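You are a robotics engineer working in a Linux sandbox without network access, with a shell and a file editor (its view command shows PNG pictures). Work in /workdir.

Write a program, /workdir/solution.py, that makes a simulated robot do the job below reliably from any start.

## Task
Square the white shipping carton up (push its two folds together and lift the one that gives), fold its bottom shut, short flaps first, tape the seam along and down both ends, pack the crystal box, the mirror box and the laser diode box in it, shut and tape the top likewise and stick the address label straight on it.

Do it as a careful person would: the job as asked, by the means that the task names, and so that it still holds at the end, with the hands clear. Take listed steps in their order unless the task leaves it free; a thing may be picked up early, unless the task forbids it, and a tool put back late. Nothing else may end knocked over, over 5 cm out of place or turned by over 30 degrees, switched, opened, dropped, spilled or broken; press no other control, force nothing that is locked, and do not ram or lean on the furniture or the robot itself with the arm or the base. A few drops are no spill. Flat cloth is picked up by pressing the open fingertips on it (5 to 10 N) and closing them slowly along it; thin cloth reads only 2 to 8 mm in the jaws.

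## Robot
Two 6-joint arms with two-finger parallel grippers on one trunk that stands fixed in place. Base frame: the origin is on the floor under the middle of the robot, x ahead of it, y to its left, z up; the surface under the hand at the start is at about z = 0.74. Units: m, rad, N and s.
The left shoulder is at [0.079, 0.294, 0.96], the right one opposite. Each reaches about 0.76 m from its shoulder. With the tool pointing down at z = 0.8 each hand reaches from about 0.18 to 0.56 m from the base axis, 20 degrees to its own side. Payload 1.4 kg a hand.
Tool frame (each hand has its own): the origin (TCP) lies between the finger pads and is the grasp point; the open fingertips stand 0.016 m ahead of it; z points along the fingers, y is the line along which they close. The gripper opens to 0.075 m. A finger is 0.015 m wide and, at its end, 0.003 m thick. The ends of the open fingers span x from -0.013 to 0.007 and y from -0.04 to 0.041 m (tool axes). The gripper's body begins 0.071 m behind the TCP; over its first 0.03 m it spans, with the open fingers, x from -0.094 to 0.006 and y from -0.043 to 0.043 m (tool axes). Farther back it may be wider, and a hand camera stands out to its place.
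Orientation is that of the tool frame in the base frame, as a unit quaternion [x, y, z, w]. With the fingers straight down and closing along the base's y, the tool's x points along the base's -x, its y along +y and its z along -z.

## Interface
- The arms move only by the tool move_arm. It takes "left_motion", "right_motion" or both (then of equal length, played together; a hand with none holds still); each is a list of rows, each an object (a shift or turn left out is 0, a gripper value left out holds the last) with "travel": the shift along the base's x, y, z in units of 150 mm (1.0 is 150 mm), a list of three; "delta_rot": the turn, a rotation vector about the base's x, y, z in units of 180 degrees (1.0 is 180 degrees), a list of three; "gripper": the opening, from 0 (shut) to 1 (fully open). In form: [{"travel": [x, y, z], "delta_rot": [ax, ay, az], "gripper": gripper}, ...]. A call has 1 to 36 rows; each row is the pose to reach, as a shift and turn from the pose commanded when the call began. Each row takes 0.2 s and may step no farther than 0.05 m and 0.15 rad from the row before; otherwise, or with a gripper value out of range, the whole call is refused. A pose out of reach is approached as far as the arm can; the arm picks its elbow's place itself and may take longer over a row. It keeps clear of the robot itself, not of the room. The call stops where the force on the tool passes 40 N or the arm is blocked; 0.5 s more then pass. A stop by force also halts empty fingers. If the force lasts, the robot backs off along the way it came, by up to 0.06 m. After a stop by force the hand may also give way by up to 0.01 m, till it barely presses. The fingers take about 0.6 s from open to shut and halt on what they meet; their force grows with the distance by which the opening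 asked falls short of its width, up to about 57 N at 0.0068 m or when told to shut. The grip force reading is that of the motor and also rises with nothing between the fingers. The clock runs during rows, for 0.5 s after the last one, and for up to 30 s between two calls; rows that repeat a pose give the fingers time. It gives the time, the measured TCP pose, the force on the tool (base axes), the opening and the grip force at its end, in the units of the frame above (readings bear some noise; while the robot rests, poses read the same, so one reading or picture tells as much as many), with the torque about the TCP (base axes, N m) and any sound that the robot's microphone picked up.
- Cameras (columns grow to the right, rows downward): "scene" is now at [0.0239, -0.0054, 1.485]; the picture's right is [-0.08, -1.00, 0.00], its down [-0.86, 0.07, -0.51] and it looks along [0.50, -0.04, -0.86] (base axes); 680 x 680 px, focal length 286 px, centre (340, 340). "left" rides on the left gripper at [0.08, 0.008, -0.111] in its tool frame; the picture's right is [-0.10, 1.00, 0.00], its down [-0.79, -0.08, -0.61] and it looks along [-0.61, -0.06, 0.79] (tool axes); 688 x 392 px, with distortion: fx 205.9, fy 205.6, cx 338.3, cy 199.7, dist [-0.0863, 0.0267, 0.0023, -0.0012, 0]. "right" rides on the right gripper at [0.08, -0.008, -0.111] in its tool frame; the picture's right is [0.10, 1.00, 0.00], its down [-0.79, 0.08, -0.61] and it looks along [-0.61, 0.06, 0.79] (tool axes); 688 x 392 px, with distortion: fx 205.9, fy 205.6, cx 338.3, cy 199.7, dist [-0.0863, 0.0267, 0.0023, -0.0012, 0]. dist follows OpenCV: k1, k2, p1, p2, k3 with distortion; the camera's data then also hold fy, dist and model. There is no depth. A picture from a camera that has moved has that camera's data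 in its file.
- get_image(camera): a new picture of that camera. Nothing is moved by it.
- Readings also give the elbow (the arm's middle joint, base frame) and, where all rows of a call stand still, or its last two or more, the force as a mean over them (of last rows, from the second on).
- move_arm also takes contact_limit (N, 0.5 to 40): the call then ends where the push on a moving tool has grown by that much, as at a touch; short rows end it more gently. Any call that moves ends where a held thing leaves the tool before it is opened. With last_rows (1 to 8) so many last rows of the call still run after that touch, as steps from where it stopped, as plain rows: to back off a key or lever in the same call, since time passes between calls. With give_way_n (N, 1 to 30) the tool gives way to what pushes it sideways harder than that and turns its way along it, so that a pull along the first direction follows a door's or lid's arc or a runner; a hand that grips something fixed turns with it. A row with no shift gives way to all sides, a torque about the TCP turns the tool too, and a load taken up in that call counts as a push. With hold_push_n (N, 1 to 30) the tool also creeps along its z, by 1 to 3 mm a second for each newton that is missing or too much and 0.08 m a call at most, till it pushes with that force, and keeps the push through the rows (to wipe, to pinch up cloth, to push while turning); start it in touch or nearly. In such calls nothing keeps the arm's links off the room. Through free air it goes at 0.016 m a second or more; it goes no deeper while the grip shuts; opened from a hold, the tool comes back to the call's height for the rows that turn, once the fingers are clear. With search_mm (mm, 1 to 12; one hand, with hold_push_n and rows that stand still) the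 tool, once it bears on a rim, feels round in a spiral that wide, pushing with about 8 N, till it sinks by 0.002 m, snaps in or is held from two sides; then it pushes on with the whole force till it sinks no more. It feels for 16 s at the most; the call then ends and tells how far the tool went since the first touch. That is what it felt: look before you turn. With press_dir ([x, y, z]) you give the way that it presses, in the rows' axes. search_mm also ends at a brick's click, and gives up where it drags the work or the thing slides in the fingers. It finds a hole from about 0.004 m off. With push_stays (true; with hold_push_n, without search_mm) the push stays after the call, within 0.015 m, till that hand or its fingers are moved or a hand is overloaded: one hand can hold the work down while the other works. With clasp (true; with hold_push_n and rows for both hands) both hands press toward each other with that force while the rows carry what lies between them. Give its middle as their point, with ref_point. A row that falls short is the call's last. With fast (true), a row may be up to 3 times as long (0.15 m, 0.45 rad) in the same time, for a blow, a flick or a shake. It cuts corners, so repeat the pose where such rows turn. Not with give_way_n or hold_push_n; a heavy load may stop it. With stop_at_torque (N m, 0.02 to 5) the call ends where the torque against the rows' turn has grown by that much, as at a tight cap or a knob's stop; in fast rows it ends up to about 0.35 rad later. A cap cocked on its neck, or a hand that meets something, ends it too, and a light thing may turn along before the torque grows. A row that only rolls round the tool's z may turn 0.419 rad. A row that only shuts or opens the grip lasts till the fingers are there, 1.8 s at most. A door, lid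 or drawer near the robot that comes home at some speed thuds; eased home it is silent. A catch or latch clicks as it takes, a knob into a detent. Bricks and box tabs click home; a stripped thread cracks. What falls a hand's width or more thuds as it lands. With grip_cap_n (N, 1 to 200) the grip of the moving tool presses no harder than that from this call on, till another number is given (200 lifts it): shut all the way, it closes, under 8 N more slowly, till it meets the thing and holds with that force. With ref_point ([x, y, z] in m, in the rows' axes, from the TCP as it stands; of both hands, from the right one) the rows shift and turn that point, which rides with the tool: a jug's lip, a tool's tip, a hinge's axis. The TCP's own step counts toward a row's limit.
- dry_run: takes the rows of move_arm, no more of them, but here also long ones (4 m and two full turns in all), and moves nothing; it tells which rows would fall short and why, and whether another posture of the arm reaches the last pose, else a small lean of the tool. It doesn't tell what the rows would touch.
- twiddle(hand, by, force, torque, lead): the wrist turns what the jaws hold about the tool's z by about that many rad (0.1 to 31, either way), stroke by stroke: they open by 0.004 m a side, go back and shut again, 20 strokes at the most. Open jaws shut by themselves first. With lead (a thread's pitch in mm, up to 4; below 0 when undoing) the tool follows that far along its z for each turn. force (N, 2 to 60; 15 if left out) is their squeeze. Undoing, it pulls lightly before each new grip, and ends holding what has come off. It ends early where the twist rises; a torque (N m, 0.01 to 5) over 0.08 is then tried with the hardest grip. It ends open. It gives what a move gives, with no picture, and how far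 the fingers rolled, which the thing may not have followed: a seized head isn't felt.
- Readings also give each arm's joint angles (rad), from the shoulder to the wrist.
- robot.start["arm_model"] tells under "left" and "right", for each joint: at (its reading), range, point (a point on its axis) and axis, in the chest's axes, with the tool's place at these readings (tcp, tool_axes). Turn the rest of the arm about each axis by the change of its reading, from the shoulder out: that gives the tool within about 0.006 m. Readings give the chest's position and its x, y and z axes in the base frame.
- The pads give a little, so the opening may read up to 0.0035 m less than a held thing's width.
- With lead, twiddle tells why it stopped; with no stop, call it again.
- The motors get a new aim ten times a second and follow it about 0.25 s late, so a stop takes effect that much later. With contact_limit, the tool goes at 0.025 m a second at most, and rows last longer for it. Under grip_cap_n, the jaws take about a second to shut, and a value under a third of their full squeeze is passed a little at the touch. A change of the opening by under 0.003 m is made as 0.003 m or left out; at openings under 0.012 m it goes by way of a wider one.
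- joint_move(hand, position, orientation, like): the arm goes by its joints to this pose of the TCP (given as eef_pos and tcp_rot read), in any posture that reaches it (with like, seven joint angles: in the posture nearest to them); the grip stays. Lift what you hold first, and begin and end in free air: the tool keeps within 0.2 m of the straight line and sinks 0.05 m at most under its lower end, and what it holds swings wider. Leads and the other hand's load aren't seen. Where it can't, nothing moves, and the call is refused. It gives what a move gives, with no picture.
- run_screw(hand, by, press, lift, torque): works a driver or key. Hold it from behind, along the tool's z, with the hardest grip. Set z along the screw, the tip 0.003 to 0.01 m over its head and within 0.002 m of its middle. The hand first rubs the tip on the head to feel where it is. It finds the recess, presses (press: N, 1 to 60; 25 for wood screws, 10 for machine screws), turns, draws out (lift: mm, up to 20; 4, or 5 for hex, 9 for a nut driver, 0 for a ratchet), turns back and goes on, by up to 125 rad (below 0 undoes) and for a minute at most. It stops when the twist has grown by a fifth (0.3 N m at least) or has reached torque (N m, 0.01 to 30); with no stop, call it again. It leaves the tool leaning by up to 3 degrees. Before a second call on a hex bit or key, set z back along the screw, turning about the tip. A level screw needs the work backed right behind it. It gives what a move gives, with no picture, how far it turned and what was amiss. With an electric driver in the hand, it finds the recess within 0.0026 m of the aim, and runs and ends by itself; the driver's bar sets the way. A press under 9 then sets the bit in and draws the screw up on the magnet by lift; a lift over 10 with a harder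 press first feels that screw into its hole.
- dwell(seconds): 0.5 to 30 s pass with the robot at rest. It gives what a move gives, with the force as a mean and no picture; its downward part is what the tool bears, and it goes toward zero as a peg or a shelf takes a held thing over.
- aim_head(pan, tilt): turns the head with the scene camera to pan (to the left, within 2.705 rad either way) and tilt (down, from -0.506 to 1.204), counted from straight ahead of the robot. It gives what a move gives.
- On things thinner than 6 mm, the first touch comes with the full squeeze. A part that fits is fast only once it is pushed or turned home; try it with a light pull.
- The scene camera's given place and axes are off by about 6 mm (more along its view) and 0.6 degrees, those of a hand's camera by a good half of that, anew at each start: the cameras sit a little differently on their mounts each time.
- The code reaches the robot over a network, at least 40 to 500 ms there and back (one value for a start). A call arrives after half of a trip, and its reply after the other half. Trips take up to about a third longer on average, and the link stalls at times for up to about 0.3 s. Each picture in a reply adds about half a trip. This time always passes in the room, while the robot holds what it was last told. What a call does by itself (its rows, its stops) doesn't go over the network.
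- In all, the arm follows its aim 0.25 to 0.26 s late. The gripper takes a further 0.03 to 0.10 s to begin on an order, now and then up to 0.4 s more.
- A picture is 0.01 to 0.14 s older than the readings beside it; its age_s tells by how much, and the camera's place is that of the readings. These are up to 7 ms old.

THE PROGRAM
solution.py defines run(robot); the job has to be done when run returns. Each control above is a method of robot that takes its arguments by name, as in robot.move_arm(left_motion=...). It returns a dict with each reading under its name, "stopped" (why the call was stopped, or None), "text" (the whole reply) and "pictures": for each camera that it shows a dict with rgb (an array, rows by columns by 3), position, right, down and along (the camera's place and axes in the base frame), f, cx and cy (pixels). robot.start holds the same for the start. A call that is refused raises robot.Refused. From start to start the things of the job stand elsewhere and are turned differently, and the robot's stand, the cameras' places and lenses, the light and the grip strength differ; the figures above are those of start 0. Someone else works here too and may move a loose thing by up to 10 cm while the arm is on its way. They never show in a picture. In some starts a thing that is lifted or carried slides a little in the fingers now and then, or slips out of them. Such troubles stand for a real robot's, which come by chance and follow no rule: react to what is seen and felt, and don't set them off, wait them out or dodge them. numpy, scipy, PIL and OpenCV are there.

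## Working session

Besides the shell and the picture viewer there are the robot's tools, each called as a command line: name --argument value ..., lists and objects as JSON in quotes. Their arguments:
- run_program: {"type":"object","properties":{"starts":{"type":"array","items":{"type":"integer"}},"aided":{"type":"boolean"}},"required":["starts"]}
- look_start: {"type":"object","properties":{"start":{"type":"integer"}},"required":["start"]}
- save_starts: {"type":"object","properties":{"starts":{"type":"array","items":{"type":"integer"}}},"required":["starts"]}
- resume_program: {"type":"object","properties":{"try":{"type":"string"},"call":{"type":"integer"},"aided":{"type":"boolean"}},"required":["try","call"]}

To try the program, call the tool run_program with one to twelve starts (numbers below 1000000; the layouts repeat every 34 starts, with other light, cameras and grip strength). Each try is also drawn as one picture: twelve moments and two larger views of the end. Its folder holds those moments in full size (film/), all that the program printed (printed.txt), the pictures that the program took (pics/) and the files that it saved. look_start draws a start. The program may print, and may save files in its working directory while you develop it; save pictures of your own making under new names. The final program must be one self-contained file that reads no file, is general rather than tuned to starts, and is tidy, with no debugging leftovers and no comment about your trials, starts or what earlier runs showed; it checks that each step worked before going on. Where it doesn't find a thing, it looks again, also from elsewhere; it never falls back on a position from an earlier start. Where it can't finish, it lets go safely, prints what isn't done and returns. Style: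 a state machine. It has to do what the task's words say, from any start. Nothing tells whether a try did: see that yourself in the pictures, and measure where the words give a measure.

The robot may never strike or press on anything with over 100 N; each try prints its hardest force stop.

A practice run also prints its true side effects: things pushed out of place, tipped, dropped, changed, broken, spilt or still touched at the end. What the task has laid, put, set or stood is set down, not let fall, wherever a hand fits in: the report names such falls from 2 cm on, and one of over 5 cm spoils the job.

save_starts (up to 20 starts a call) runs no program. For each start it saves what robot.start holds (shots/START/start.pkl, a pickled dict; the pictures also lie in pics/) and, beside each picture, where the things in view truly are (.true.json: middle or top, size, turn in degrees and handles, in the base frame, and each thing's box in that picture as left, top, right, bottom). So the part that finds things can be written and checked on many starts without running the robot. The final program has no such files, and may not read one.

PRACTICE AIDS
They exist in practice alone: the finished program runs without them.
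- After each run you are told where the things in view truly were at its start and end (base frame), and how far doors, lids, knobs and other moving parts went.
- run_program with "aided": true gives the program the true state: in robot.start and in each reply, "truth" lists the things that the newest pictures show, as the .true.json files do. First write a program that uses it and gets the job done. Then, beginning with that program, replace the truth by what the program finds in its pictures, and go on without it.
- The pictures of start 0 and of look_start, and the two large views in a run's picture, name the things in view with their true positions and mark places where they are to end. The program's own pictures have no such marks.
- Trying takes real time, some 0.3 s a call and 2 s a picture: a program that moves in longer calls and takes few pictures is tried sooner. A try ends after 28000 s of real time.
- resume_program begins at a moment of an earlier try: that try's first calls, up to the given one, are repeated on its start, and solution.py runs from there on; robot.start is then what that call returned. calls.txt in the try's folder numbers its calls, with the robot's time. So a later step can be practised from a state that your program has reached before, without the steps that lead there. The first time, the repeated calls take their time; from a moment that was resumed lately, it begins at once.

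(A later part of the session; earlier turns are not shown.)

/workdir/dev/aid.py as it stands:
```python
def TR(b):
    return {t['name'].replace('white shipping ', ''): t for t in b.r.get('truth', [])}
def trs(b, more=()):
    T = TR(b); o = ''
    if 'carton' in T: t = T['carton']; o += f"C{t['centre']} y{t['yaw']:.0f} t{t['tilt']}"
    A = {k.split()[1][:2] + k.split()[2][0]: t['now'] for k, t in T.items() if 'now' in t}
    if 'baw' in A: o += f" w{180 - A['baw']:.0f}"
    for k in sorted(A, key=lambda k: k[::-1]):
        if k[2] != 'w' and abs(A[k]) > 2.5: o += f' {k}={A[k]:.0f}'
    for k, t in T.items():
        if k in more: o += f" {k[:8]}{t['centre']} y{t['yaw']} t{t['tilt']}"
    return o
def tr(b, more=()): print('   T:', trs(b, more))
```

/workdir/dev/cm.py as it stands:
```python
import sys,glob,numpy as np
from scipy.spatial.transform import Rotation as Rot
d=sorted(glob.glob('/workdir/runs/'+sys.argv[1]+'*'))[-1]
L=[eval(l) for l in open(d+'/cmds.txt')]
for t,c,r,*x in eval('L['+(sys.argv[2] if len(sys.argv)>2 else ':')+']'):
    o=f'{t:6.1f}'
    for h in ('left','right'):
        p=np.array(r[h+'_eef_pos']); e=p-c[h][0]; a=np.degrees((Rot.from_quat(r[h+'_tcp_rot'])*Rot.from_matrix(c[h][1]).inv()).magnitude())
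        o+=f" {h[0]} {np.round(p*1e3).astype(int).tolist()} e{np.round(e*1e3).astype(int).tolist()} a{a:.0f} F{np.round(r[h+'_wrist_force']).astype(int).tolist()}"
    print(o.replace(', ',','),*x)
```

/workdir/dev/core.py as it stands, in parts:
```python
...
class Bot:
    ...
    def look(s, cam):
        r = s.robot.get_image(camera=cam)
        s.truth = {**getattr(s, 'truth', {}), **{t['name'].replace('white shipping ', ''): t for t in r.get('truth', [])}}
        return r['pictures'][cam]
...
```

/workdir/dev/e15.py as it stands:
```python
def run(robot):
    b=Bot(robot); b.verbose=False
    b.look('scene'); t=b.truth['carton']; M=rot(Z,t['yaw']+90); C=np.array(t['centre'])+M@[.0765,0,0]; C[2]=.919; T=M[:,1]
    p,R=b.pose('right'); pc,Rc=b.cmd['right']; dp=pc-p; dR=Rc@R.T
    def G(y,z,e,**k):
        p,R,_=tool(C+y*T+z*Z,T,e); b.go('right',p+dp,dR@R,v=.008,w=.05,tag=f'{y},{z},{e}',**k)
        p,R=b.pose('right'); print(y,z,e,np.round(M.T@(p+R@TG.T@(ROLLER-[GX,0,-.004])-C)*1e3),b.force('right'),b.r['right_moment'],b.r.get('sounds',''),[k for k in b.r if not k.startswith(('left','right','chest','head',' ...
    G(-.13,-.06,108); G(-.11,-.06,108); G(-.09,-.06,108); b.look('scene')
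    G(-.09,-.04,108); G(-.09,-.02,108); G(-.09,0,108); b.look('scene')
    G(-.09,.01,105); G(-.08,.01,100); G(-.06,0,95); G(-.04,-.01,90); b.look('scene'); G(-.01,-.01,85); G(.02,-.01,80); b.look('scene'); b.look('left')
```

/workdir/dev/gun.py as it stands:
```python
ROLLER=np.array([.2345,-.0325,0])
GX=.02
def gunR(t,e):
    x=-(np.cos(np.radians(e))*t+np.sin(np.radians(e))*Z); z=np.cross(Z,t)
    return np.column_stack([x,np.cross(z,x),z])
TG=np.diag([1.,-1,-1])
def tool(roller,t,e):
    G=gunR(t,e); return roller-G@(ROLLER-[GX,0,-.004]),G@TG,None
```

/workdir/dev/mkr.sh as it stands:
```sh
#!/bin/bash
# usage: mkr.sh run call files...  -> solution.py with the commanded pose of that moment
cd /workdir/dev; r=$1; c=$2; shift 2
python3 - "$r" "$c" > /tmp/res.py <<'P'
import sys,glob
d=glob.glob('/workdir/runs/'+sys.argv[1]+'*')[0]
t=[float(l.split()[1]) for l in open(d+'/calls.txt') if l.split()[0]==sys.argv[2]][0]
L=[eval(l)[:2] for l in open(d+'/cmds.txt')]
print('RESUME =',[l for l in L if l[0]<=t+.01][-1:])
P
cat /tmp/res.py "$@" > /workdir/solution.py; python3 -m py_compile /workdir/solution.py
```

resume_program --try "038_start20" --call 167 --aided true

```text
start 20: the program ran to its end; ended at 403 s after 18 calls; force stops 0; side effects: pk carton back bottom is still touched; pk carton front bottom is still touched; pk gun is still touched; picture: runs/039_start20/film.png
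truly, at the start (base frame, m): white shipping carton middle [0.41, -0.111, 0.742], turned -88.0 degrees; crystal box middle [0.315, 0.209, 0.757], turned 171.0 degrees; white shipping carton inside top [0.365, -0.113, 0.818], turned -88.0 degrees; mirror box middle [0.371, 0.118, 0.757], turned -10.0 degrees; laser diode box middle [0.462, 0.199, 0.755], turned 42.0 degrees; address label middle [0.578, 0.125, 0.815], turned -105.0 degrees; white shipping carton front bottom flap middle [0.321, -0.114, 0.742], turned to 0.0 degrees (shut 90.0, open 0.0); white shipping carton left bottom flap middle [0.324, -0.079, 0.748], turned to 0.0 degrees (shut 90.0, open 0.0); white shipping carton back bottom flap middle [0.326, -0.264, 0.751], turned to 0.0 degrees (shut 90.0, open 0.0); white shipping carton left wall middle [0.409, -0.076, 0.748], turned to 2.0 degrees (shut 90.0, open 0.0); white shipping carton back wall middle [0.415, -0.261, 0.751], turned to 178.0 degrees (shut 90.0, open 0.0); white shipping carton left top flap middle [0.493, -0.073, 0.748], turned to 0.0 degrees (shut 90.0, open 0.0); white shipping carton front top flap middle [0.498, -0.108, 0.742], turned to 0.0 degrees (shut 90.0, open 0.0); white shipping carton back top flap middle [0.503, -0.258, 0.751], turned to 0.0 degrees (shut 90.0, open 0.0); label feeder middle [0.604, 0.119, 0.777], turned -105.0 degrees
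truly, at the end (base frame, m): white shipping carton middle [0.305, -0.008, 0.866], turned -81.0 degrees; crystal box middle [0.315, 0.209, 0.757], turned 171.0 degrees; white shipping carton inside top [0.381, 0.004, 0.911], turned -81.0 degrees; mirror box middle [0.365, 0.14, 0.757], turned 9.0 degrees; laser diode box middle [0.462, 0.199, 0.755], turned 42.0 degrees; white shipping carton back bottom flap middle [0.42, 0.01, 0.921], turned to 83.8 degrees (shut 90.0, open 0.0); white shipping carton front bottom flap middle [0.343, -0.002, 0.917], turned to 90.0 degrees (shut 90.0, open 0.0); white shipping carton left bottom flap middle [0.37, 0.077, 0.913], turned to 89.7 degrees (shut 90.0, open 0.0); white shipping carton back wall middle [0.457, 0.015, 0.866], turned to 90.1 degrees (shut 90.0, open 0.0); red tape gun middle [0.41, -0.106, 1.044], turned -81.0 degrees; white shipping carton left wall middle [0.364, 0.114, 0.866], turned to 89.9 degrees (shut 90.0, open 0.0); white shipping carton front top flap middle [0.306, -0.008, 0.778], turned to 1.3 degrees (shut 90.0, open 0.0); label feeder middle [0.604, 0.119, 0.777], turned -105.0 degrees; leaflet middle [0.78, -0.201, 0.873], turned -91.0 degrees
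truly, parts that move: white shipping carton front bottom flap turns from 90 (shut) to 0 (open) degrees: 0 at the start, 0 to 90.3 on the way, 90 at the end; white shipping carton left bottom flap turns from 90 (shut) to 0 (open) degrees: 0 at the start, 0 to 90 on the way, 89.7 at the end; white shipping carton back bottom flap turns from 90 (shut) to 0 (open) degrees: 0 at the start, 0 to 90.3 on the way, 83.8 at the end; white shipping carton left wall turns from 90 (shut) to 0 (open) degrees: 2 at the start, 2 to 89.9 on the way, 89.9 at the end; white shipping carton back wall turns from 90 (shut) to 0 (open) degrees: 178 at the start, 90.1 to 178 on the way, 90.1 at the end; white shipping carton left top flap turns from 90 (shut) to 0 (open) degrees: 0 at the start, 0 to 0 on the way, 0 at the end; white shipping carton front top flap turns from 90 (shut) to 0 (open) degrees: 0 at the start, 0 to 2.4 on the way, 1.3 at the end; white shipping carton back top flap turns from 90 (shut) to 0 (open) degrees: 0 at the start, 0 to 1.2 on the way, 0.6 at the end
-0.13 -0.06 108 [  -4. -134.  -61.] [ 1.9 -1.  -2.8] [-0.05, 0.02, 0.03]  []
-0.11 -0.06 108 [  -0. -127.  -64.] [ 1.5 -2.  -3.7] [-0.29, -0.07, 0.06]  []
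-0.09 -0.06 108 [   3. -125.  -67.] [ 1.6 -3.2 -3.9] [-0.52, -0.12, 0.05]  []
-0.09 -0.04 108 [  -1. -125.  -54.] [ 1.1 -3.9 -5.9] [-0.53, -0.19, 0.03]  []
-0.09 -0.02 108 [  -0. -125.  -37.] [ 1.1 -3.4 -5.6] [-0.51, -0.22, 0.0]  []
-0.09 0 108 [   0. -125.  -16.] [ 1.7 -1.4 -5.8] [-0.53, -0.2, 0.01]  []
-0.09 0.01 105 [   0. -124.   -7.] [-0.1 -2.8 -6. ] [-0.45, -0.14, 0.0]  []
-0.08 0.01 100 [  -1. -121.   -5.] [ 0.  -3.6 -6.3] [-0.53, -0.15, 0.06]  []
-0.06 0 95 [  -5. -113.  -12.] [ 0.2 -5.1 -4. ] [-0.65, -0.09, 0.13]  []
-0.04 -0.01 90 [ -7. -95. -21.] [-0.6 -4.8 -5.6] [-0.45, -0.09, 0.08]  []
-0.01 -0.01 85 [ -8. -75. -20.] [-0.8 -5.6 -5.1] [-0.52, -0.02, 0.03]  []
0.02 -0.01 80 [ -3. -46. -11.] [-0.7 -6.7 -6. ] [-0.26, -0.15, 0.1]  []
```

```bash
cd /workdir; python3 dev/cm.py 039 | cut -c1-260 | sed 's/ l .* r / r /'; python3 dev/sheet.py last scene,left 5 3 "(280,190,520,400)" 2.2; tail -3 runs/039*/calls.txt
```

```text
 382.0 r [446,-282,1054] e[-4,1,-38] a8 F[2,-1,-3] -0.13,-0.06,108 C[0.326, -0.074, 0.866] y-79 t90 w90 bab=84 leb=90 rib=90 frb=90
 383.4 r [445,-270,1053] e[-1,-6,-39] a8 F[2,-2,-4] -0.11,-0.06,108 C[0.326, -0.074, 0.866] y-79 t90 w90 bab=85 leb=90 rib=90 frb=90
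 384.9 r [443,-258,1054] e[1,-15,-38] a9 F[2,-3,-4] -0.09,-0.06,108 C[0.326, -0.074, 0.866] y-79 t90 w90 bab=85 leb=90 rib=90 frb=90
 386.6 r [442,-258,1067] e[0,-15,-45] a9 F[1,-4,-6] -0.09,-0.04,108 C[0.325, -0.073, 0.866] y-80 t90 w90 bab=85 leb=90 rib=90 frb=90
 388.0 r [444,-258,1085] e[2,-14,-47] a10 F[1,-3,-6] -0.09,-0.02,108 C[0.325, -0.073, 0.866] y-80 t90 w90 bab=85 leb=90 rib=90 frb=90
 389.5 r [444,-257,1106] e[2,-14,-46] a10 F[2,-1,-6] -0.09,0,108 C[0.325, -0.073, 0.866] y-80 t90 w90 bab=85 leb=90 rib=90 frb=90
 391.4 r [444,-246,1118] e[3,-13,-48] a10 F[0,-3,-6] -0.09,0.01,105 C[0.325, -0.073, 0.866] y-80 t90 w90 bab=85 leb=90 rib=90 frb=90
 393.0 r [438,-221,1126] e[3,-14,-48] a10 F[0,-4,-6] -0.08,0.01,100 C[0.325, -0.073, 0.866] y-80 t90 w90 bab=85 leb=90 rib=90 frb=90
 394.8 r [430,-187,1123] e[2,-18,-46] a12 F[0,-5,-4] -0.06,0,95 C[0.318, -0.065, 0.866] y-83 t90 w90 bab=84 leb=90 rib=90 frb=90
 396.6 r [422,-147,1114] e[1,-16,-48] a12 F[-1,-5,-6] -0.04,-0.01,90 C[0.315, -0.051, 0.866] y-82 t90 w90 bab=84 leb=90 rib=90 frb=90
 399.4 r [414,-102,1114] e[3,-19,-50] a14 F[-1,-6,-5] -0.01,-0.01,85 C[0.311, -0.034, 0.866] y-82 t90 w90 bab=84 leb=90 rib=90 frb=90
 401.6 r [406,-53,1119] e[5,-18,-46] a13 F[-1,-7,-6] 0.02,-0.01,80 C[0.305, -0.008, 0.866] y-81 t90 w90 bab=84 leb=90 rib=90 frb=90
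/workdir/runs/039_start20 5 (1584, 924)
183 401.6 s move_arm
184 401.9 s get_image
185 402.3 s get_image
```

View /workdir/pics/a.png

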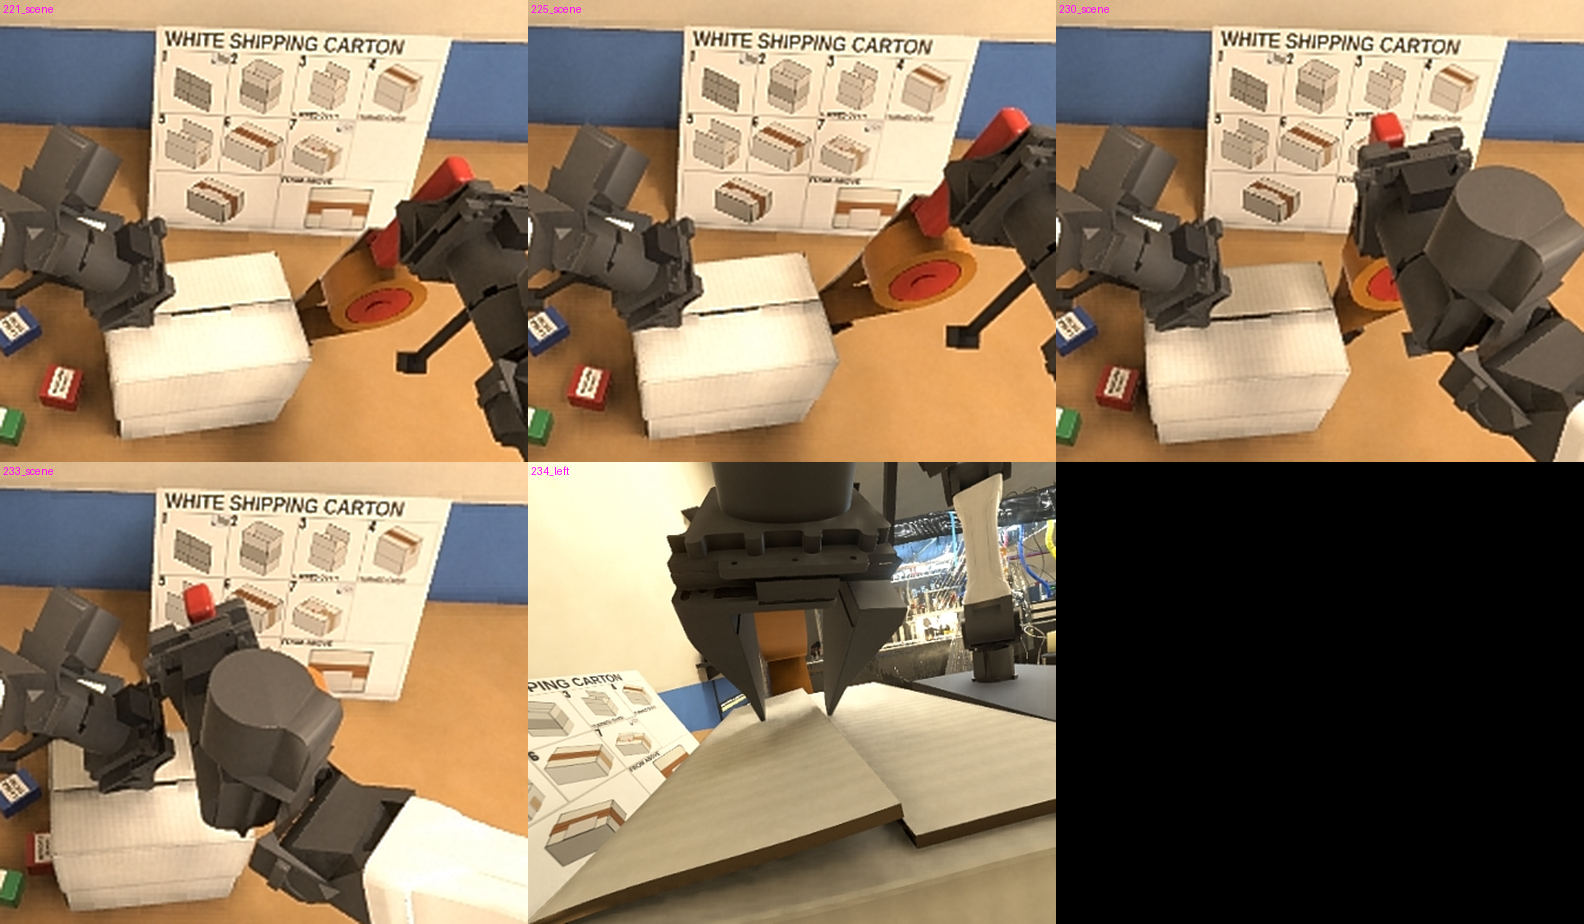

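```bash
cd /workdir; python3 - <<'P'
s=open('dev/e15.py').read()
s=s[:s.index("    G(-.13")]+'''    G(-.13,-.06,108); G(-.09,-.06,108); G(-.08,-.06,108)
    G(-.08,-.02,108); G(-.085,.02,108); G(-.1,.04,108); G(-.09,.045,105); b.look('left')
    G(-.08,.02,100); G(-.07,-.02,95); G(-.05,-.03,90); b.look('left'); G(-.02,-.03,85); G(0,-.03,85); b.look('left'); b.look('scene')
    G(0,.03,85); G(0,.08,85); b.look('left'); b.look('scene'); G(-.1,.08,100); b.look('left'); b.look('scene')
'''
open('dev/e15.py','w').write(s)
P
dev/mkr.sh 038 167 core.py aid.py gun.py e15.py
```

```text
(no output)
```

resume_program --try "038_start20" --call 167 --aided true

```text
start 20: the program ran to its end; ended at 414 s after 24 calls; force stops 0; side effects: pk carton back bottom is still touched; pk carton front bottom is still touched; pk gun is still touched; picture: runs/040_start20/film.png
truly, at the start (base frame, m): white shipping carton middle [0.41, -0.111, 0.742], turned -88.0 degrees; crystal box middle [0.315, 0.209, 0.757], turned 171.0 degrees; white shipping carton inside top [0.365, -0.113, 0.818], turned -88.0 degrees; mirror box middle [0.371, 0.118, 0.757], turned -10.0 degrees; laser diode box middle [0.462, 0.199, 0.755], turned 42.0 degrees; address label middle [0.578, 0.125, 0.815], turned -105.0 degrees; white shipping carton front bottom flap middle [0.321, -0.114, 0.742], turned to 0.0 degrees (shut 90.0, open 0.0); white shipping carton left bottom flap middle [0.324, -0.079, 0.748], turned to 0.0 degrees (shut 90.0, open 0.0); white shipping carton back bottom flap middle [0.326, -0.264, 0.751], turned to 0.0 degrees (shut 90.0, open 0.0); white shipping carton left wall middle [0.409, -0.076, 0.748], turned to 2.0 degrees (shut 90.0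, open 0.0); white shipping carton back wall middle [0.415, -0.261, 0.751], turned to 178.0 degrees (shut 90.0, open 0.0); white shipping carton left top flap middle [0.493, -0.073, 0.748], turned to 0.0 degrees (shut 90.0, open 0.0); white shipping carton front top flap middle [0.498, -0.108, 0.742], turned to 0.0 degrees (shut 90.0, open 0.0); white shipping carton back top flap middle [0.503, -0.258, 0.751], turned to 0.0 degrees (shut 90.0, open 0.0); label feeder middle [0.604, 0.119, 0.777], turned -105.0 degrees
truly, at the end (base frame, m): white shipping carton middle [0.324, -0.071, 0.866], turned -80.0 degrees; crystal box middle [0.315, 0.209, 0.757], turned 171.0 degrees; white shipping carton inside top [0.4, -0.058, 0.911], turned -80.0 degrees; mirror box middle [0.371, 0.118, 0.757], turned -10.0 degrees; laser diode box middle [0.462, 0.199, 0.755], turned 42.0 degrees; address label middle [0.578, 0.125, 0.815], turned -105.0 degrees; white shipping carton left bottom flap middle [0.388, 0.015, 0.913], turned to 90.0 degrees (shut 90.0, open 0.0); white shipping carton back bottom flap middle [0.438, -0.05, 0.919], turned to 86.4 degrees (shut 90.0, open 0.0); white shipping carton left wall middle [0.381, 0.053, 0.866], turned to 90.3 degrees (shut 90.0, open 0.0); white shipping carton front bottom flap middle [0.362, -0.064, 0.917], turned to 90.3 degrees (shut 90.0, open 0.0); red tape gun middle [0.439, -0.231, 1.108], turned 105.0 degrees; white shipping carton back wall middle [0.476, -0.044, 0.866], turned to 89.7 degrees (shut 90.0, open 0.0); white shipping carton right bottom flap middle [0.412, -0.13, 0.913], turned to 90.0 degrees (shut 90.0, open 0.0); white shipping carton left top flap middle [0.382, 0.052, 0.782], turned to 1.3 degrees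 (shut 90.0, open 0.0); white shipping carton front top flap middle [0.325, -0.071, 0.778], turned to 0.5 degrees (shut 90.0, open 0.0); label feeder middle [0.604, 0.119, 0.777], turned -105.0 degrees
truly, parts that move: white shipping carton front bottom flap turns from 90 (shut) to 0 (open) degrees: 0 at the start, 0 to 90.3 on the way, 90.3 at the end; white shipping carton left bottom flap turns from 90 (shut) to 0 (open) degrees: 0 at the start, 0 to 90 on the way, 90 at the end; white shipping carton back bottom flap turns from 90 (shut) to 0 (open) degrees: 0 at the start, 0 to 90.3 on the way, 86.4 at the end; white shipping carton left wall turns from 90 (shut) to 0 (open) degrees: 2 at the start, 2 to 90.3 on the way, 90.3 at the end; white shipping carton back wall turns from 90 (shut) to 0 (open) degrees: 178 at the start, 89.7 to 178 on the way, 89.7 at the end; white shipping carton left top flap turns from 90 (shut) to 0 (open) degrees: 0 at the start, 0 to 1.3 on the way, 1.3 at the end; white shipping carton front top flap turns from 90 (shut) to 0 (open) degrees: 0 at the start, 0 to 1.3 on the way, 0.5 at the end; white shipping carton back top flap turns from 90 (shut) to 0 (open) degrees: 0 at the start, 0 to 1.8 on the way, 1.8 at the end
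-0.13 -0.06 108 [  -4. -134.  -61.] [ 1.1 -1.4 -3. ] [-0.06, -0.01, 0.05]  []
-0.09 -0.06 108 [   3. -125.  -67.] [ 1.8 -2.6 -3.6] [-0.55, -0.16, 0.06]  []
-0.08 -0.06 108 [   5. -123.  -68.] [ 2.3 -3.8 -3.9] [-0.66, -0.14, 0.1]  []
-0.08 -0.02 108 [  -0. -122.  -39.] [ 0.7 -3.3 -6.5] [-0.64, -0.14, 0.01]  []
-0.085 0.02 108 [   1. -122.    2.] [ 0.6 -2.5 -6.4] [-0.59, -0.17, 0.0]  []
-0.1 0.04 108 [   2. -112.   34.] [-1.1  0.5 -4.8] [-0.05, -0.05, -0.06]  []
-0.09 0.045 105 [ -1. -99.  36.] [ 0.9 -0.8 -4.6] [0.04, -0.08, 0.04]  []
-0.08 0.02 100 [ 11. -86.  33.] [ 1.6 -1.   0.8] [0.13, 0.14, 0.07]  []
-0.07 -0.02 95 [ 32. -74.  29.] [-1.1  0.2  2.7] [0.19, 0.24, 0.0]  []
-0.05 -0.03 90 [ 39. -54.  29.] [ 0.2 -1.3  1.4] [0.13, -0.03, 0.07]  []
-0.02 -0.03 85 [ 39. -24.  29.] [ 1.7 -0.6  2. ] [0.06, -0.13, 0.07]  []
0 -0.03 85 [38. -3. 29.] [-0.3 -1.6  1.9] [0.07, -0.05, 0.04]  []
0 0.03 85 [ 10. -20.  35.] [-1.  -2.5 -5.7] [0.17, -0.03, 0.0]  []
0 0.08 85 [ 11. -20.  85.] [-1.5 -2.1 -7.6] [0.18, -0.01, 0.0]  []
-0.1 0.08 100 [   1. -109.   72.] [ 1.5  1.4 -1.5] [-0.02, 0.06, -0.09]  []
```

```bash
cd /workdir; python3 dev/cm.py 040 | cut -c1-260 | sed 's/ l .* r / r /'; python3 dev/sheet.py last scene,left 8 4 "(280,190,520,400)" 1.7; tail -3 runs/040*/calls.txt
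```

```text
 382.0 r [446,-282,1054] e[-3,1,-38] a8 F[1,-1,-3] -0.13,-0.06,108 C[0.326, -0.074, 0.866] y-79 t90 w90 bab=84 leb=90 rib=90 frb=90
 383.8 r [443,-258,1055] e[1,-15,-37] a8 F[2,-3,-4] -0.09,-0.06,108 C[0.326, -0.074, 0.866] y-79 t90 w90 bab=85 leb=90 rib=90 frb=90
 385.0 r [442,-252,1055] e[2,-18,-37] a9 F[2,-4,-4] -0.08,-0.06,108 C[0.326, -0.074, 0.866] y-79 t90 w90 bab=85 leb=90 rib=90 frb=90
 386.8 r [442,-251,1084] e[2,-17,-48] a10 F[1,-3,-6] -0.08,-0.02,108 C[0.324, -0.071, 0.866] y-80 t90 w90 bab=85 leb=90 rib=90 frb=90
 388.9 r [444,-252,1125] e[3,-13,-47] a10 F[1,-2,-6] -0.085,0.02,108 C[0.323, -0.071, 0.866] y-80 t90 w90 bab=85 leb=90 rib=90 frb=90
 390.5 r [445,-255,1151] e[1,-1,-41] a8 F[-1,0,-5] -0.1,0.04,108 C[0.323, -0.071, 0.866] y-80 t90 w90 bab=85 leb=90 rib=90 frb=90
 391.9 r [442,-234,1156] e[2,0,-45] a9 F[1,-1,-5] -0.09,0.045,105 C[0.323, -0.071, 0.866] y-80 t90 w90 bab=85 leb=90 rib=90 frb=90
 394.3 r [436,-204,1160] e[1,2,-23] a5 F[2,-1,1] -0.08,0.02,100 C[0.324, -0.071, 0.866] y-80 t90 w90 bab=87 leb=90 rib=90 frb=90
 396.3 r [429,-179,1158] e[0,0,9] a2 F[-1,0,3] -0.07,-0.02,95 C[0.324, -0.071, 0.866] y-80 t90 w90 bab=90 leb=90 rib=90 frb=90
 398.1 r [422,-143,1160] e[0,-2,18] a4 F[0,-1,1] -0.05,-0.03,90 C[0.324, -0.071, 0.866] y-80 t90 w90 bab=90 leb=90 rib=90 frb=90
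 400.8 r [413,-95,1162] e[0,-2,17] a4 F[2,-1,2] -0.02,-0.03,85 C[0.324, -0.071, 0.866] y-80 t90 w90 bab=90 leb=90 rib=90 frb=90
 402.1 r [409,-76,1162] e[0,-2,17] a4 F[0,-2,2] 0,-0.03,85 C[0.324, -0.071, 0.866] y-80 t90 w90 bab=90 leb=90 rib=90 frb=90
 405.5 r [411,-71,1171] e[2,2,-34] a6 F[-1,-2,-6] 0,0.03,85 C[0.324, -0.071, 0.866] y-80 t90 w90 bab=86 leb=90 frb=90
 407.7 r [412,-70,1220] e[3,3,-34] a6 F[-2,-2,-8] 0,0.08,85 C[0.324, -0.071, 0.866] y-80 t90 w90 bab=86 leb=90 frb=90
 413.4 r [442,-225,1199] e[4,2,-44] a9 F[2,1,-2] -0.1,0.08,100 C[0.324, -0.071, 0.866] y-80 t90 w90 bab=86 leb=90 rib=90 frb=90
/workdir/runs/040_start20 8 (1632, 714)
189 413.4 s move_arm
190 413.7 s get_image
191 414.1 s get_image
```

View /workdir/pics/a.png

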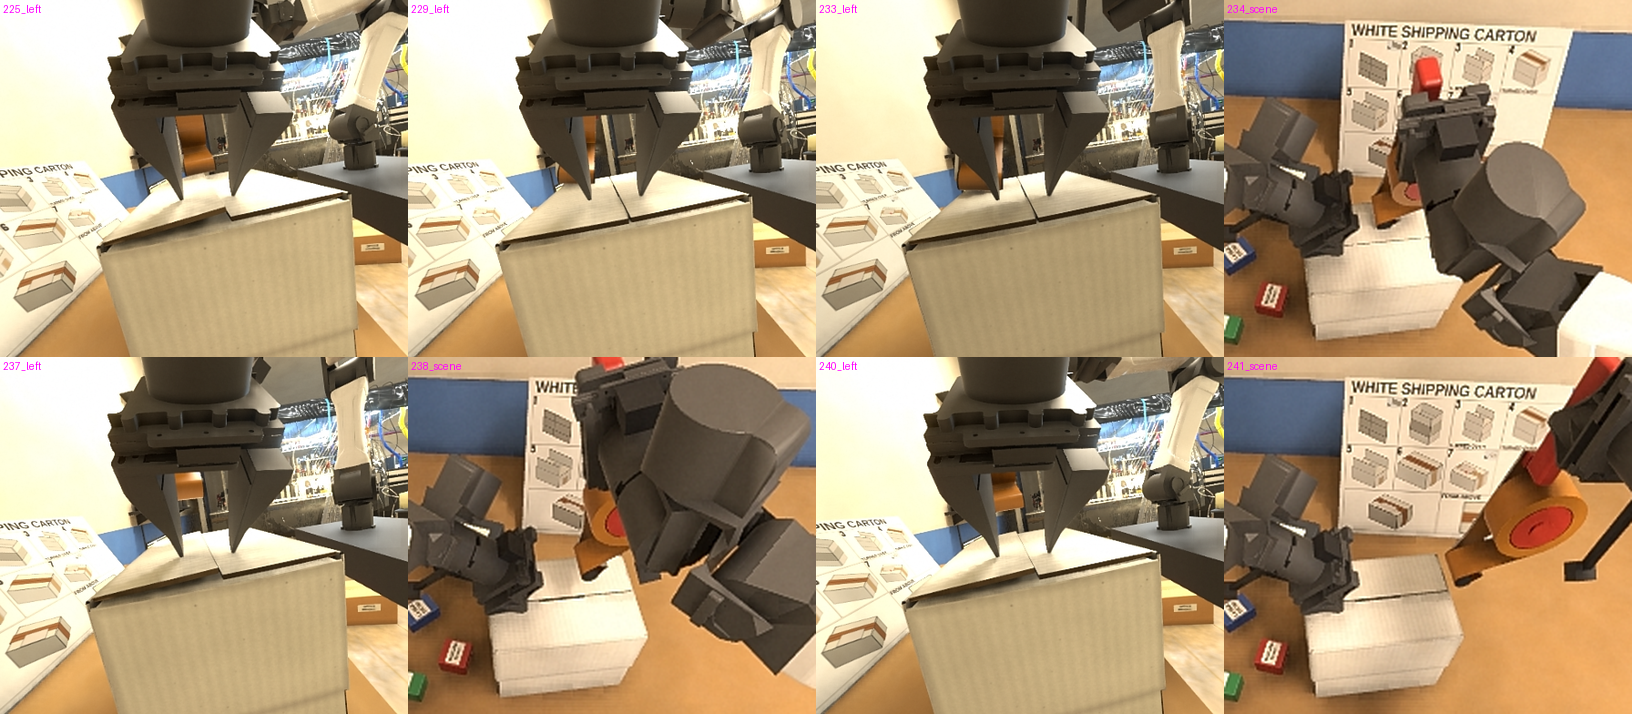

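```bash
cd /workdir; ls; ls dev; cat dev/core.py; cat dev/gun.py; cat dev/e15.py
```

```text
__pycache__
dev
pics
runs
shots
solution.py
start0
tab.py
aid.py
cam.py
cm.py
core.py
dv.py
e1.py
e10.py
e11.py
e12.py
e13.py
e14.py
e15.py
e2.py
e3.py
e4.py
e5.py
e6.py
e7.py
e8.py
e9.py
flip.py
gun.py
mk.sh
mkr.sh
s1.py
s2.py
sheet.py
import numpy as np, time
import cv2
from scipy.spatial.transform import Rotation as Rot

HANDS = ('left', 'right')
Z = np.array([0., 0., 1.])
def unit(v):
    v = np.asarray(v, float); return v / np.linalg.norm(v)
def rot(axis, deg):
    return Rot.from_rotvec(unit(axis) * np.radians(deg)).as_matrix()
def rotvec(R):
    return Rot.from_matrix(R).as_rotvec()
DOWN = np.diag([-1., 1., -1.])
def ori(yaw=0, pitch=0, roll=0):
    """yaw about z, pitch: fingers tipped outward from straight down, roll about tool z"""
    return rot(Z, yaw) @ rot([0, 1, 0], -pitch) @ DOWN @ rot(Z, roll)
def frame(z, x):
    z = unit(z); x = unit(np.asarray(x, float) - np.dot(x, z) * z)
    return np.column_stack([x, np.cross(z, x), z])

SIDE = {'left': 1., 'right': -1.}
LIMITS = np.array([[-2.5, 2.5], [-1.53589, 2.05949], [.03491, 3.05433], [-1.53589, 1.53589], [-1.53589, 1.53589], [-2.05949, 2.05949]])
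def joints(h, p, R):
    """Joint angles (azimuth, shoulder, elbow, wrist pitch, wrist yaw, roll) for a tool pose, or None."""
    w = p - R @ [.044, 0, .1662] - [.06, .3 * SIDE[h], .96]
    az = np.arctan2(w[1], w[0]); c, s = np.cos(az), np.sin(az)
    A = np.array([[c, s, 0], [-s, c, 0], [0, 0, 1]]) @ R
    yaw = np.arcsin(np.clip(A[1, 2], -1, 1)); dip = np.arctan2(-A[2, 2], A[0, 2])
    u = np.hypot(w[0], w[1]) - .02 - .074 * np.cos(dip); v = w[2] + .074 * np.sin(dip)
    d = np.hypot(u, v); a, b = .264, .25224
    if d > a + b - .001 or d < .03: return None
    sh = np.pi / 2 - np.arctan2(v, u) - np.arccos((a * a + d * d - b * b) / (2 * a * d))
    el = np.pi - np.arccos((a * a + b * b - d * d) / (2 * a * b)) + .24018
    x0 = np.array([-np.sin(dip), 0, -np.cos(dip)])
    return np.array([az, sh, el, dip - (sh + el - np.pi / 2), yaw, np.arctan2(-x0 @ A[:, 1], x0 @ A[:, 0])])
def margin(h, p, R):
    q = joints(h, np.asarray(p, float), R)
    return -1. if q is None else min((q - LIMITS[:, 0]).min(), (LIMITS[:, 1] - q).min())

class Bot:
    def __init__(s, robot):
        s.robot = robot; s.r = robot.start
        s.cmd = {h: s.pose(h) for h in HANDS}
        s.verbose = True
        for line in globals().get('RESUME', []):
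            if line[0] <= s.r['time_s'] + .01: s.cmd = {h: (np.array(c[0]), np.array(c[1])) for h, c in line[1].items()}
    def pose(s, h):
        return np.array(s.r[h + '_eef_pos']), Rot.from_quat(s.r[h + '_tcp_rot']).as_matrix()
    def q(s, h): return np.array(s.r[h + '_joint angles'])[[0, 1, 3, 4, 5, 6]]
    def gap(s, h): return s.r[h + '_finger_gap']
    def force(s, h): return np.array(s.r[h + '_wrist_force'])
    def move(s, left=None, right=None, v=.035, w=.12, hold=0, tag='', **kw):
        """each: list of (p, R, grip); None keeps the last value. Segments are played together."""
        paths = {h: p for h, p in (('left', left), ('right', right)) if p is not None}
        n = max(len(p) for p in paths.values())
        cur = {h: s.cmd[h] for h in paths}; rows = {h: [] for h in paths}
        for i in range(n):
            tg = {}; m = 1
            for h, P in paths.items():
                wp = tuple(P[i]) if i < len(P) else (None,)
                p, R, g = (wp + (None, None))[:3]
                p = cur[h][0] if p is None else np.array(p, float); R = cur[h][1] if R is None else R
                rv = rotvec(R @ cur[h][1].T); tg[h] = (p, R, g, rv)
                m = max(m, int(np.ceil(max(np.linalg.norm(p - cur[h][0]) / v, np.linalg.norm(rv) / w) - 1e-6)))
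            for h, (p, R, g, rv) in tg.items():
                for k in range(1, m + 1):
                    rows[h].append((cur[h][0] + (p - cur[h][0]) * k / m, Rot.from_rotvec(rv * k / m).as_matrix() @ cur[h][1], g))
                cur[h] = (p, R)
        for h in rows: rows[h] += [rows[h][-1]] * hold
        for h in rows:
            m = [margin(h, p, R) for p, R, g in rows[h]]
            if min(m) < 0: print('!! reach', tag, h, int(np.argmin(m)), len(m), np.round(rows[h][int(np.argmin(m))][0], 3), joints(h, *rows[h][int(np.argmin(m))][:2]))
        N = len(next(iter(rows.values())))
        for a in range(0, N, 36):
            args = {}
            for h in rows:
                p0, R0 = s.cmd[h]; out = []
                for p, R, g in rows[h][a:a + 36]:
                    d = {'travel': ((p - p0) / .15).tolist(), 'delta_rot': (rotvec(R @ R0.T) / np.pi).tolist()}
                    if g is not None: d['gripper'] = float(np.clip(g / .075, 0, 1))
                    out.append(d)
                args[h + '_motion'] = out
            s.r = s.robot.move_arm(**args, **kw)
            short = [k + ': ' + str(v_) for k, v_ in s.r.items() if 'out of reach' in k]
            bad = s.r['stopped'] or short
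            for h in rows:
                s.cmd[h] = s.pose(h) if bad or 'hold_push_n' in kw or 'give_way_n' in kw else rows[h][min(a + 36, N) - 1][:2]
            print([s.r['time_s'], {h: [c[0].tolist(), c[1].tolist()] for h, c in s.cmd.items()}, {k: v_ for k, v_ in s.r.items() if k.startswith(('left_', 'right_'))}, tag, trs(s)], file=open('cmds.txt', 'a'))
            if s.verbose:
                o = f"[{s.r['time_s']:.1f}] {tag}"
                for h in rows:
                    p, R = s.pose(h); pc, Rc = rows[h][min(a + 36, N) - 1][:2]
                    o += f" {h[0]}: p{np.round(p,3).tolist()} e{np.round((p-pc)*1e3).astype(int).tolist()} a{np.degrees(np.linalg.norm(rotvec(R@Rc.T))):.1f} F{s.r[h+'_wrist_force']} g{s.gap(h):.4f}/{s.r[h+'_grip_force']}"
                extra = [f'{k}: {v_}' for k, v_ in s.r.items() if not k.startswith(('left_', 'right_', 'chest', 'head', 'time_s', 'text', 'pictures', 'truth', 'stopped')) and 'joints allow' not in k]
                print(o, s.r['stopped'] or '', *extra)
            if bad: print('!!', s.r['time_s'], tag, str(bad)[:200]); return False
        return True
    def go(s, h, p=None, R=None, g=None, **kw):
        return s.move(**{h: [(p, R, g)]}, **kw)
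    def look(s, cam):
        r = s.robot.get_image(camera=cam)
        s.truth = {**getattr(s, 'truth', {}), **{t['name'].replace('white shipping ', ''): t for t in r.get('truth', [])}}
        return r['pictures'][cam]
    def track(s, left=None, right=None, limit=.05, gain=.8, v=.015, w=.08, again=0, keep=False, **kw):
        """Goes through the waypoints one call each, aiming beyond them by what the soft arms lag."""
        paths = {h: p for h, p in (('left', left), ('right', right)) if p is not None}
        if not hasattr(s, 'lag'): s.lag = {}
        for h in paths:
            if not keep or h not in s.lag: s.lag[h] = (np.zeros(3), np.zeros(3))
        n = max(len(p) for p in paths.values())
        for i in range(n + again):
            aim = {h: P[min(i, len(P) - 1)] for h, P in paths.items()}
            ok = s.move(**{h: [(p + s.lag[h][0], Rot.from_rotvec(s.lag[h][1]).as_matrix() @ R, g)] for h, (p, R, g) in aim.items()}, v=v, w=w, **kw)
            for h, (p, R, g) in aim.items() if ok else ():
                pm, Rm = s.pose(h)
                s.lag[h] = (cap(s.lag[h][0] + gain * (p - pm), limit), cap(s.lag[h][1] + gain * rotvec(R @ Rm.T), limit * 5))
            if not ok and 'held thing' not in str(s.r['stopped']): return False
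        return True
def cap(v, m):
    return v * min(1., m / max(np.linalg.norm(v), 1e-9))
def at(point, R, local, g):
    """The waypoint that brings the tool's local point to the given place."""
    return (np.asarray(point) - R @ local, R, g)
ROLLER=np.array([.2345,-.0325,0])
GX=.02
def gunR(t,e):
    x=-(np.cos(np.radians(e))*t+np.sin(np.radians(e))*Z); z=np.cross(Z,t)
    return np.column_stack([x,np.cross(z,x),z])
TG=np.diag([1.,-1,-1])
def tool(roller,t,e):
    G=gunR(t,e); return roller-G@(ROLLER-[GX,0,-.004]),G@TG,None
def run(robot):
    b=Bot(robot); b.verbose=False
    b.look('scene'); t=b.truth['carton']; M=rot(Z,t['yaw']+90); C=np.array(t['centre'])+M@[.0765,0,0]; C[2]=.919; T=M[:,1]
    p,R=b.pose('right'); pc,Rc=b.cmd['right']; dp=pc-p; dR=Rc@R.T
    def G(y,z,e,**k):
        p,R,_=tool(C+y*T+z*Z,T,e); b.go('right',p+dp,dR@R,v=.008,w=.05,tag=f'{y},{z},{e}',**k)
        p,R=b.pose('right'); print(y,z,e,np.round(M.T@(p+R@TG.T@(ROLLER-[GX,0,-.004])-C)*1e3),b.force('right'),b.r['right_moment'],b.r.get('sounds',''),[k for k in b.r if not k.startswith(('left','right','chest','head','time','text','pict','truth','stopped'))])
    G(-.13,-.06,108); G(-.09,-.06,108); G(-.08,-.06,108)
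    G(-.08,-.02,108); G(-.085,.02,108); G(-.1,.04,108); G(-.09,.045,105); b.look('left')
    G(-.08,.02,100); G(-.07,-.02,95); G(-.05,-.03,90); b.look('left'); G(-.02,-.03,85); G(0,-.03,85); b.look('left'); b.look('scene')
    G(0,.03,85); G(0,.08,85); b.look('left'); b.look('scene'); G(-.1,.08,100); b.look('left'); b.look('scene')
```

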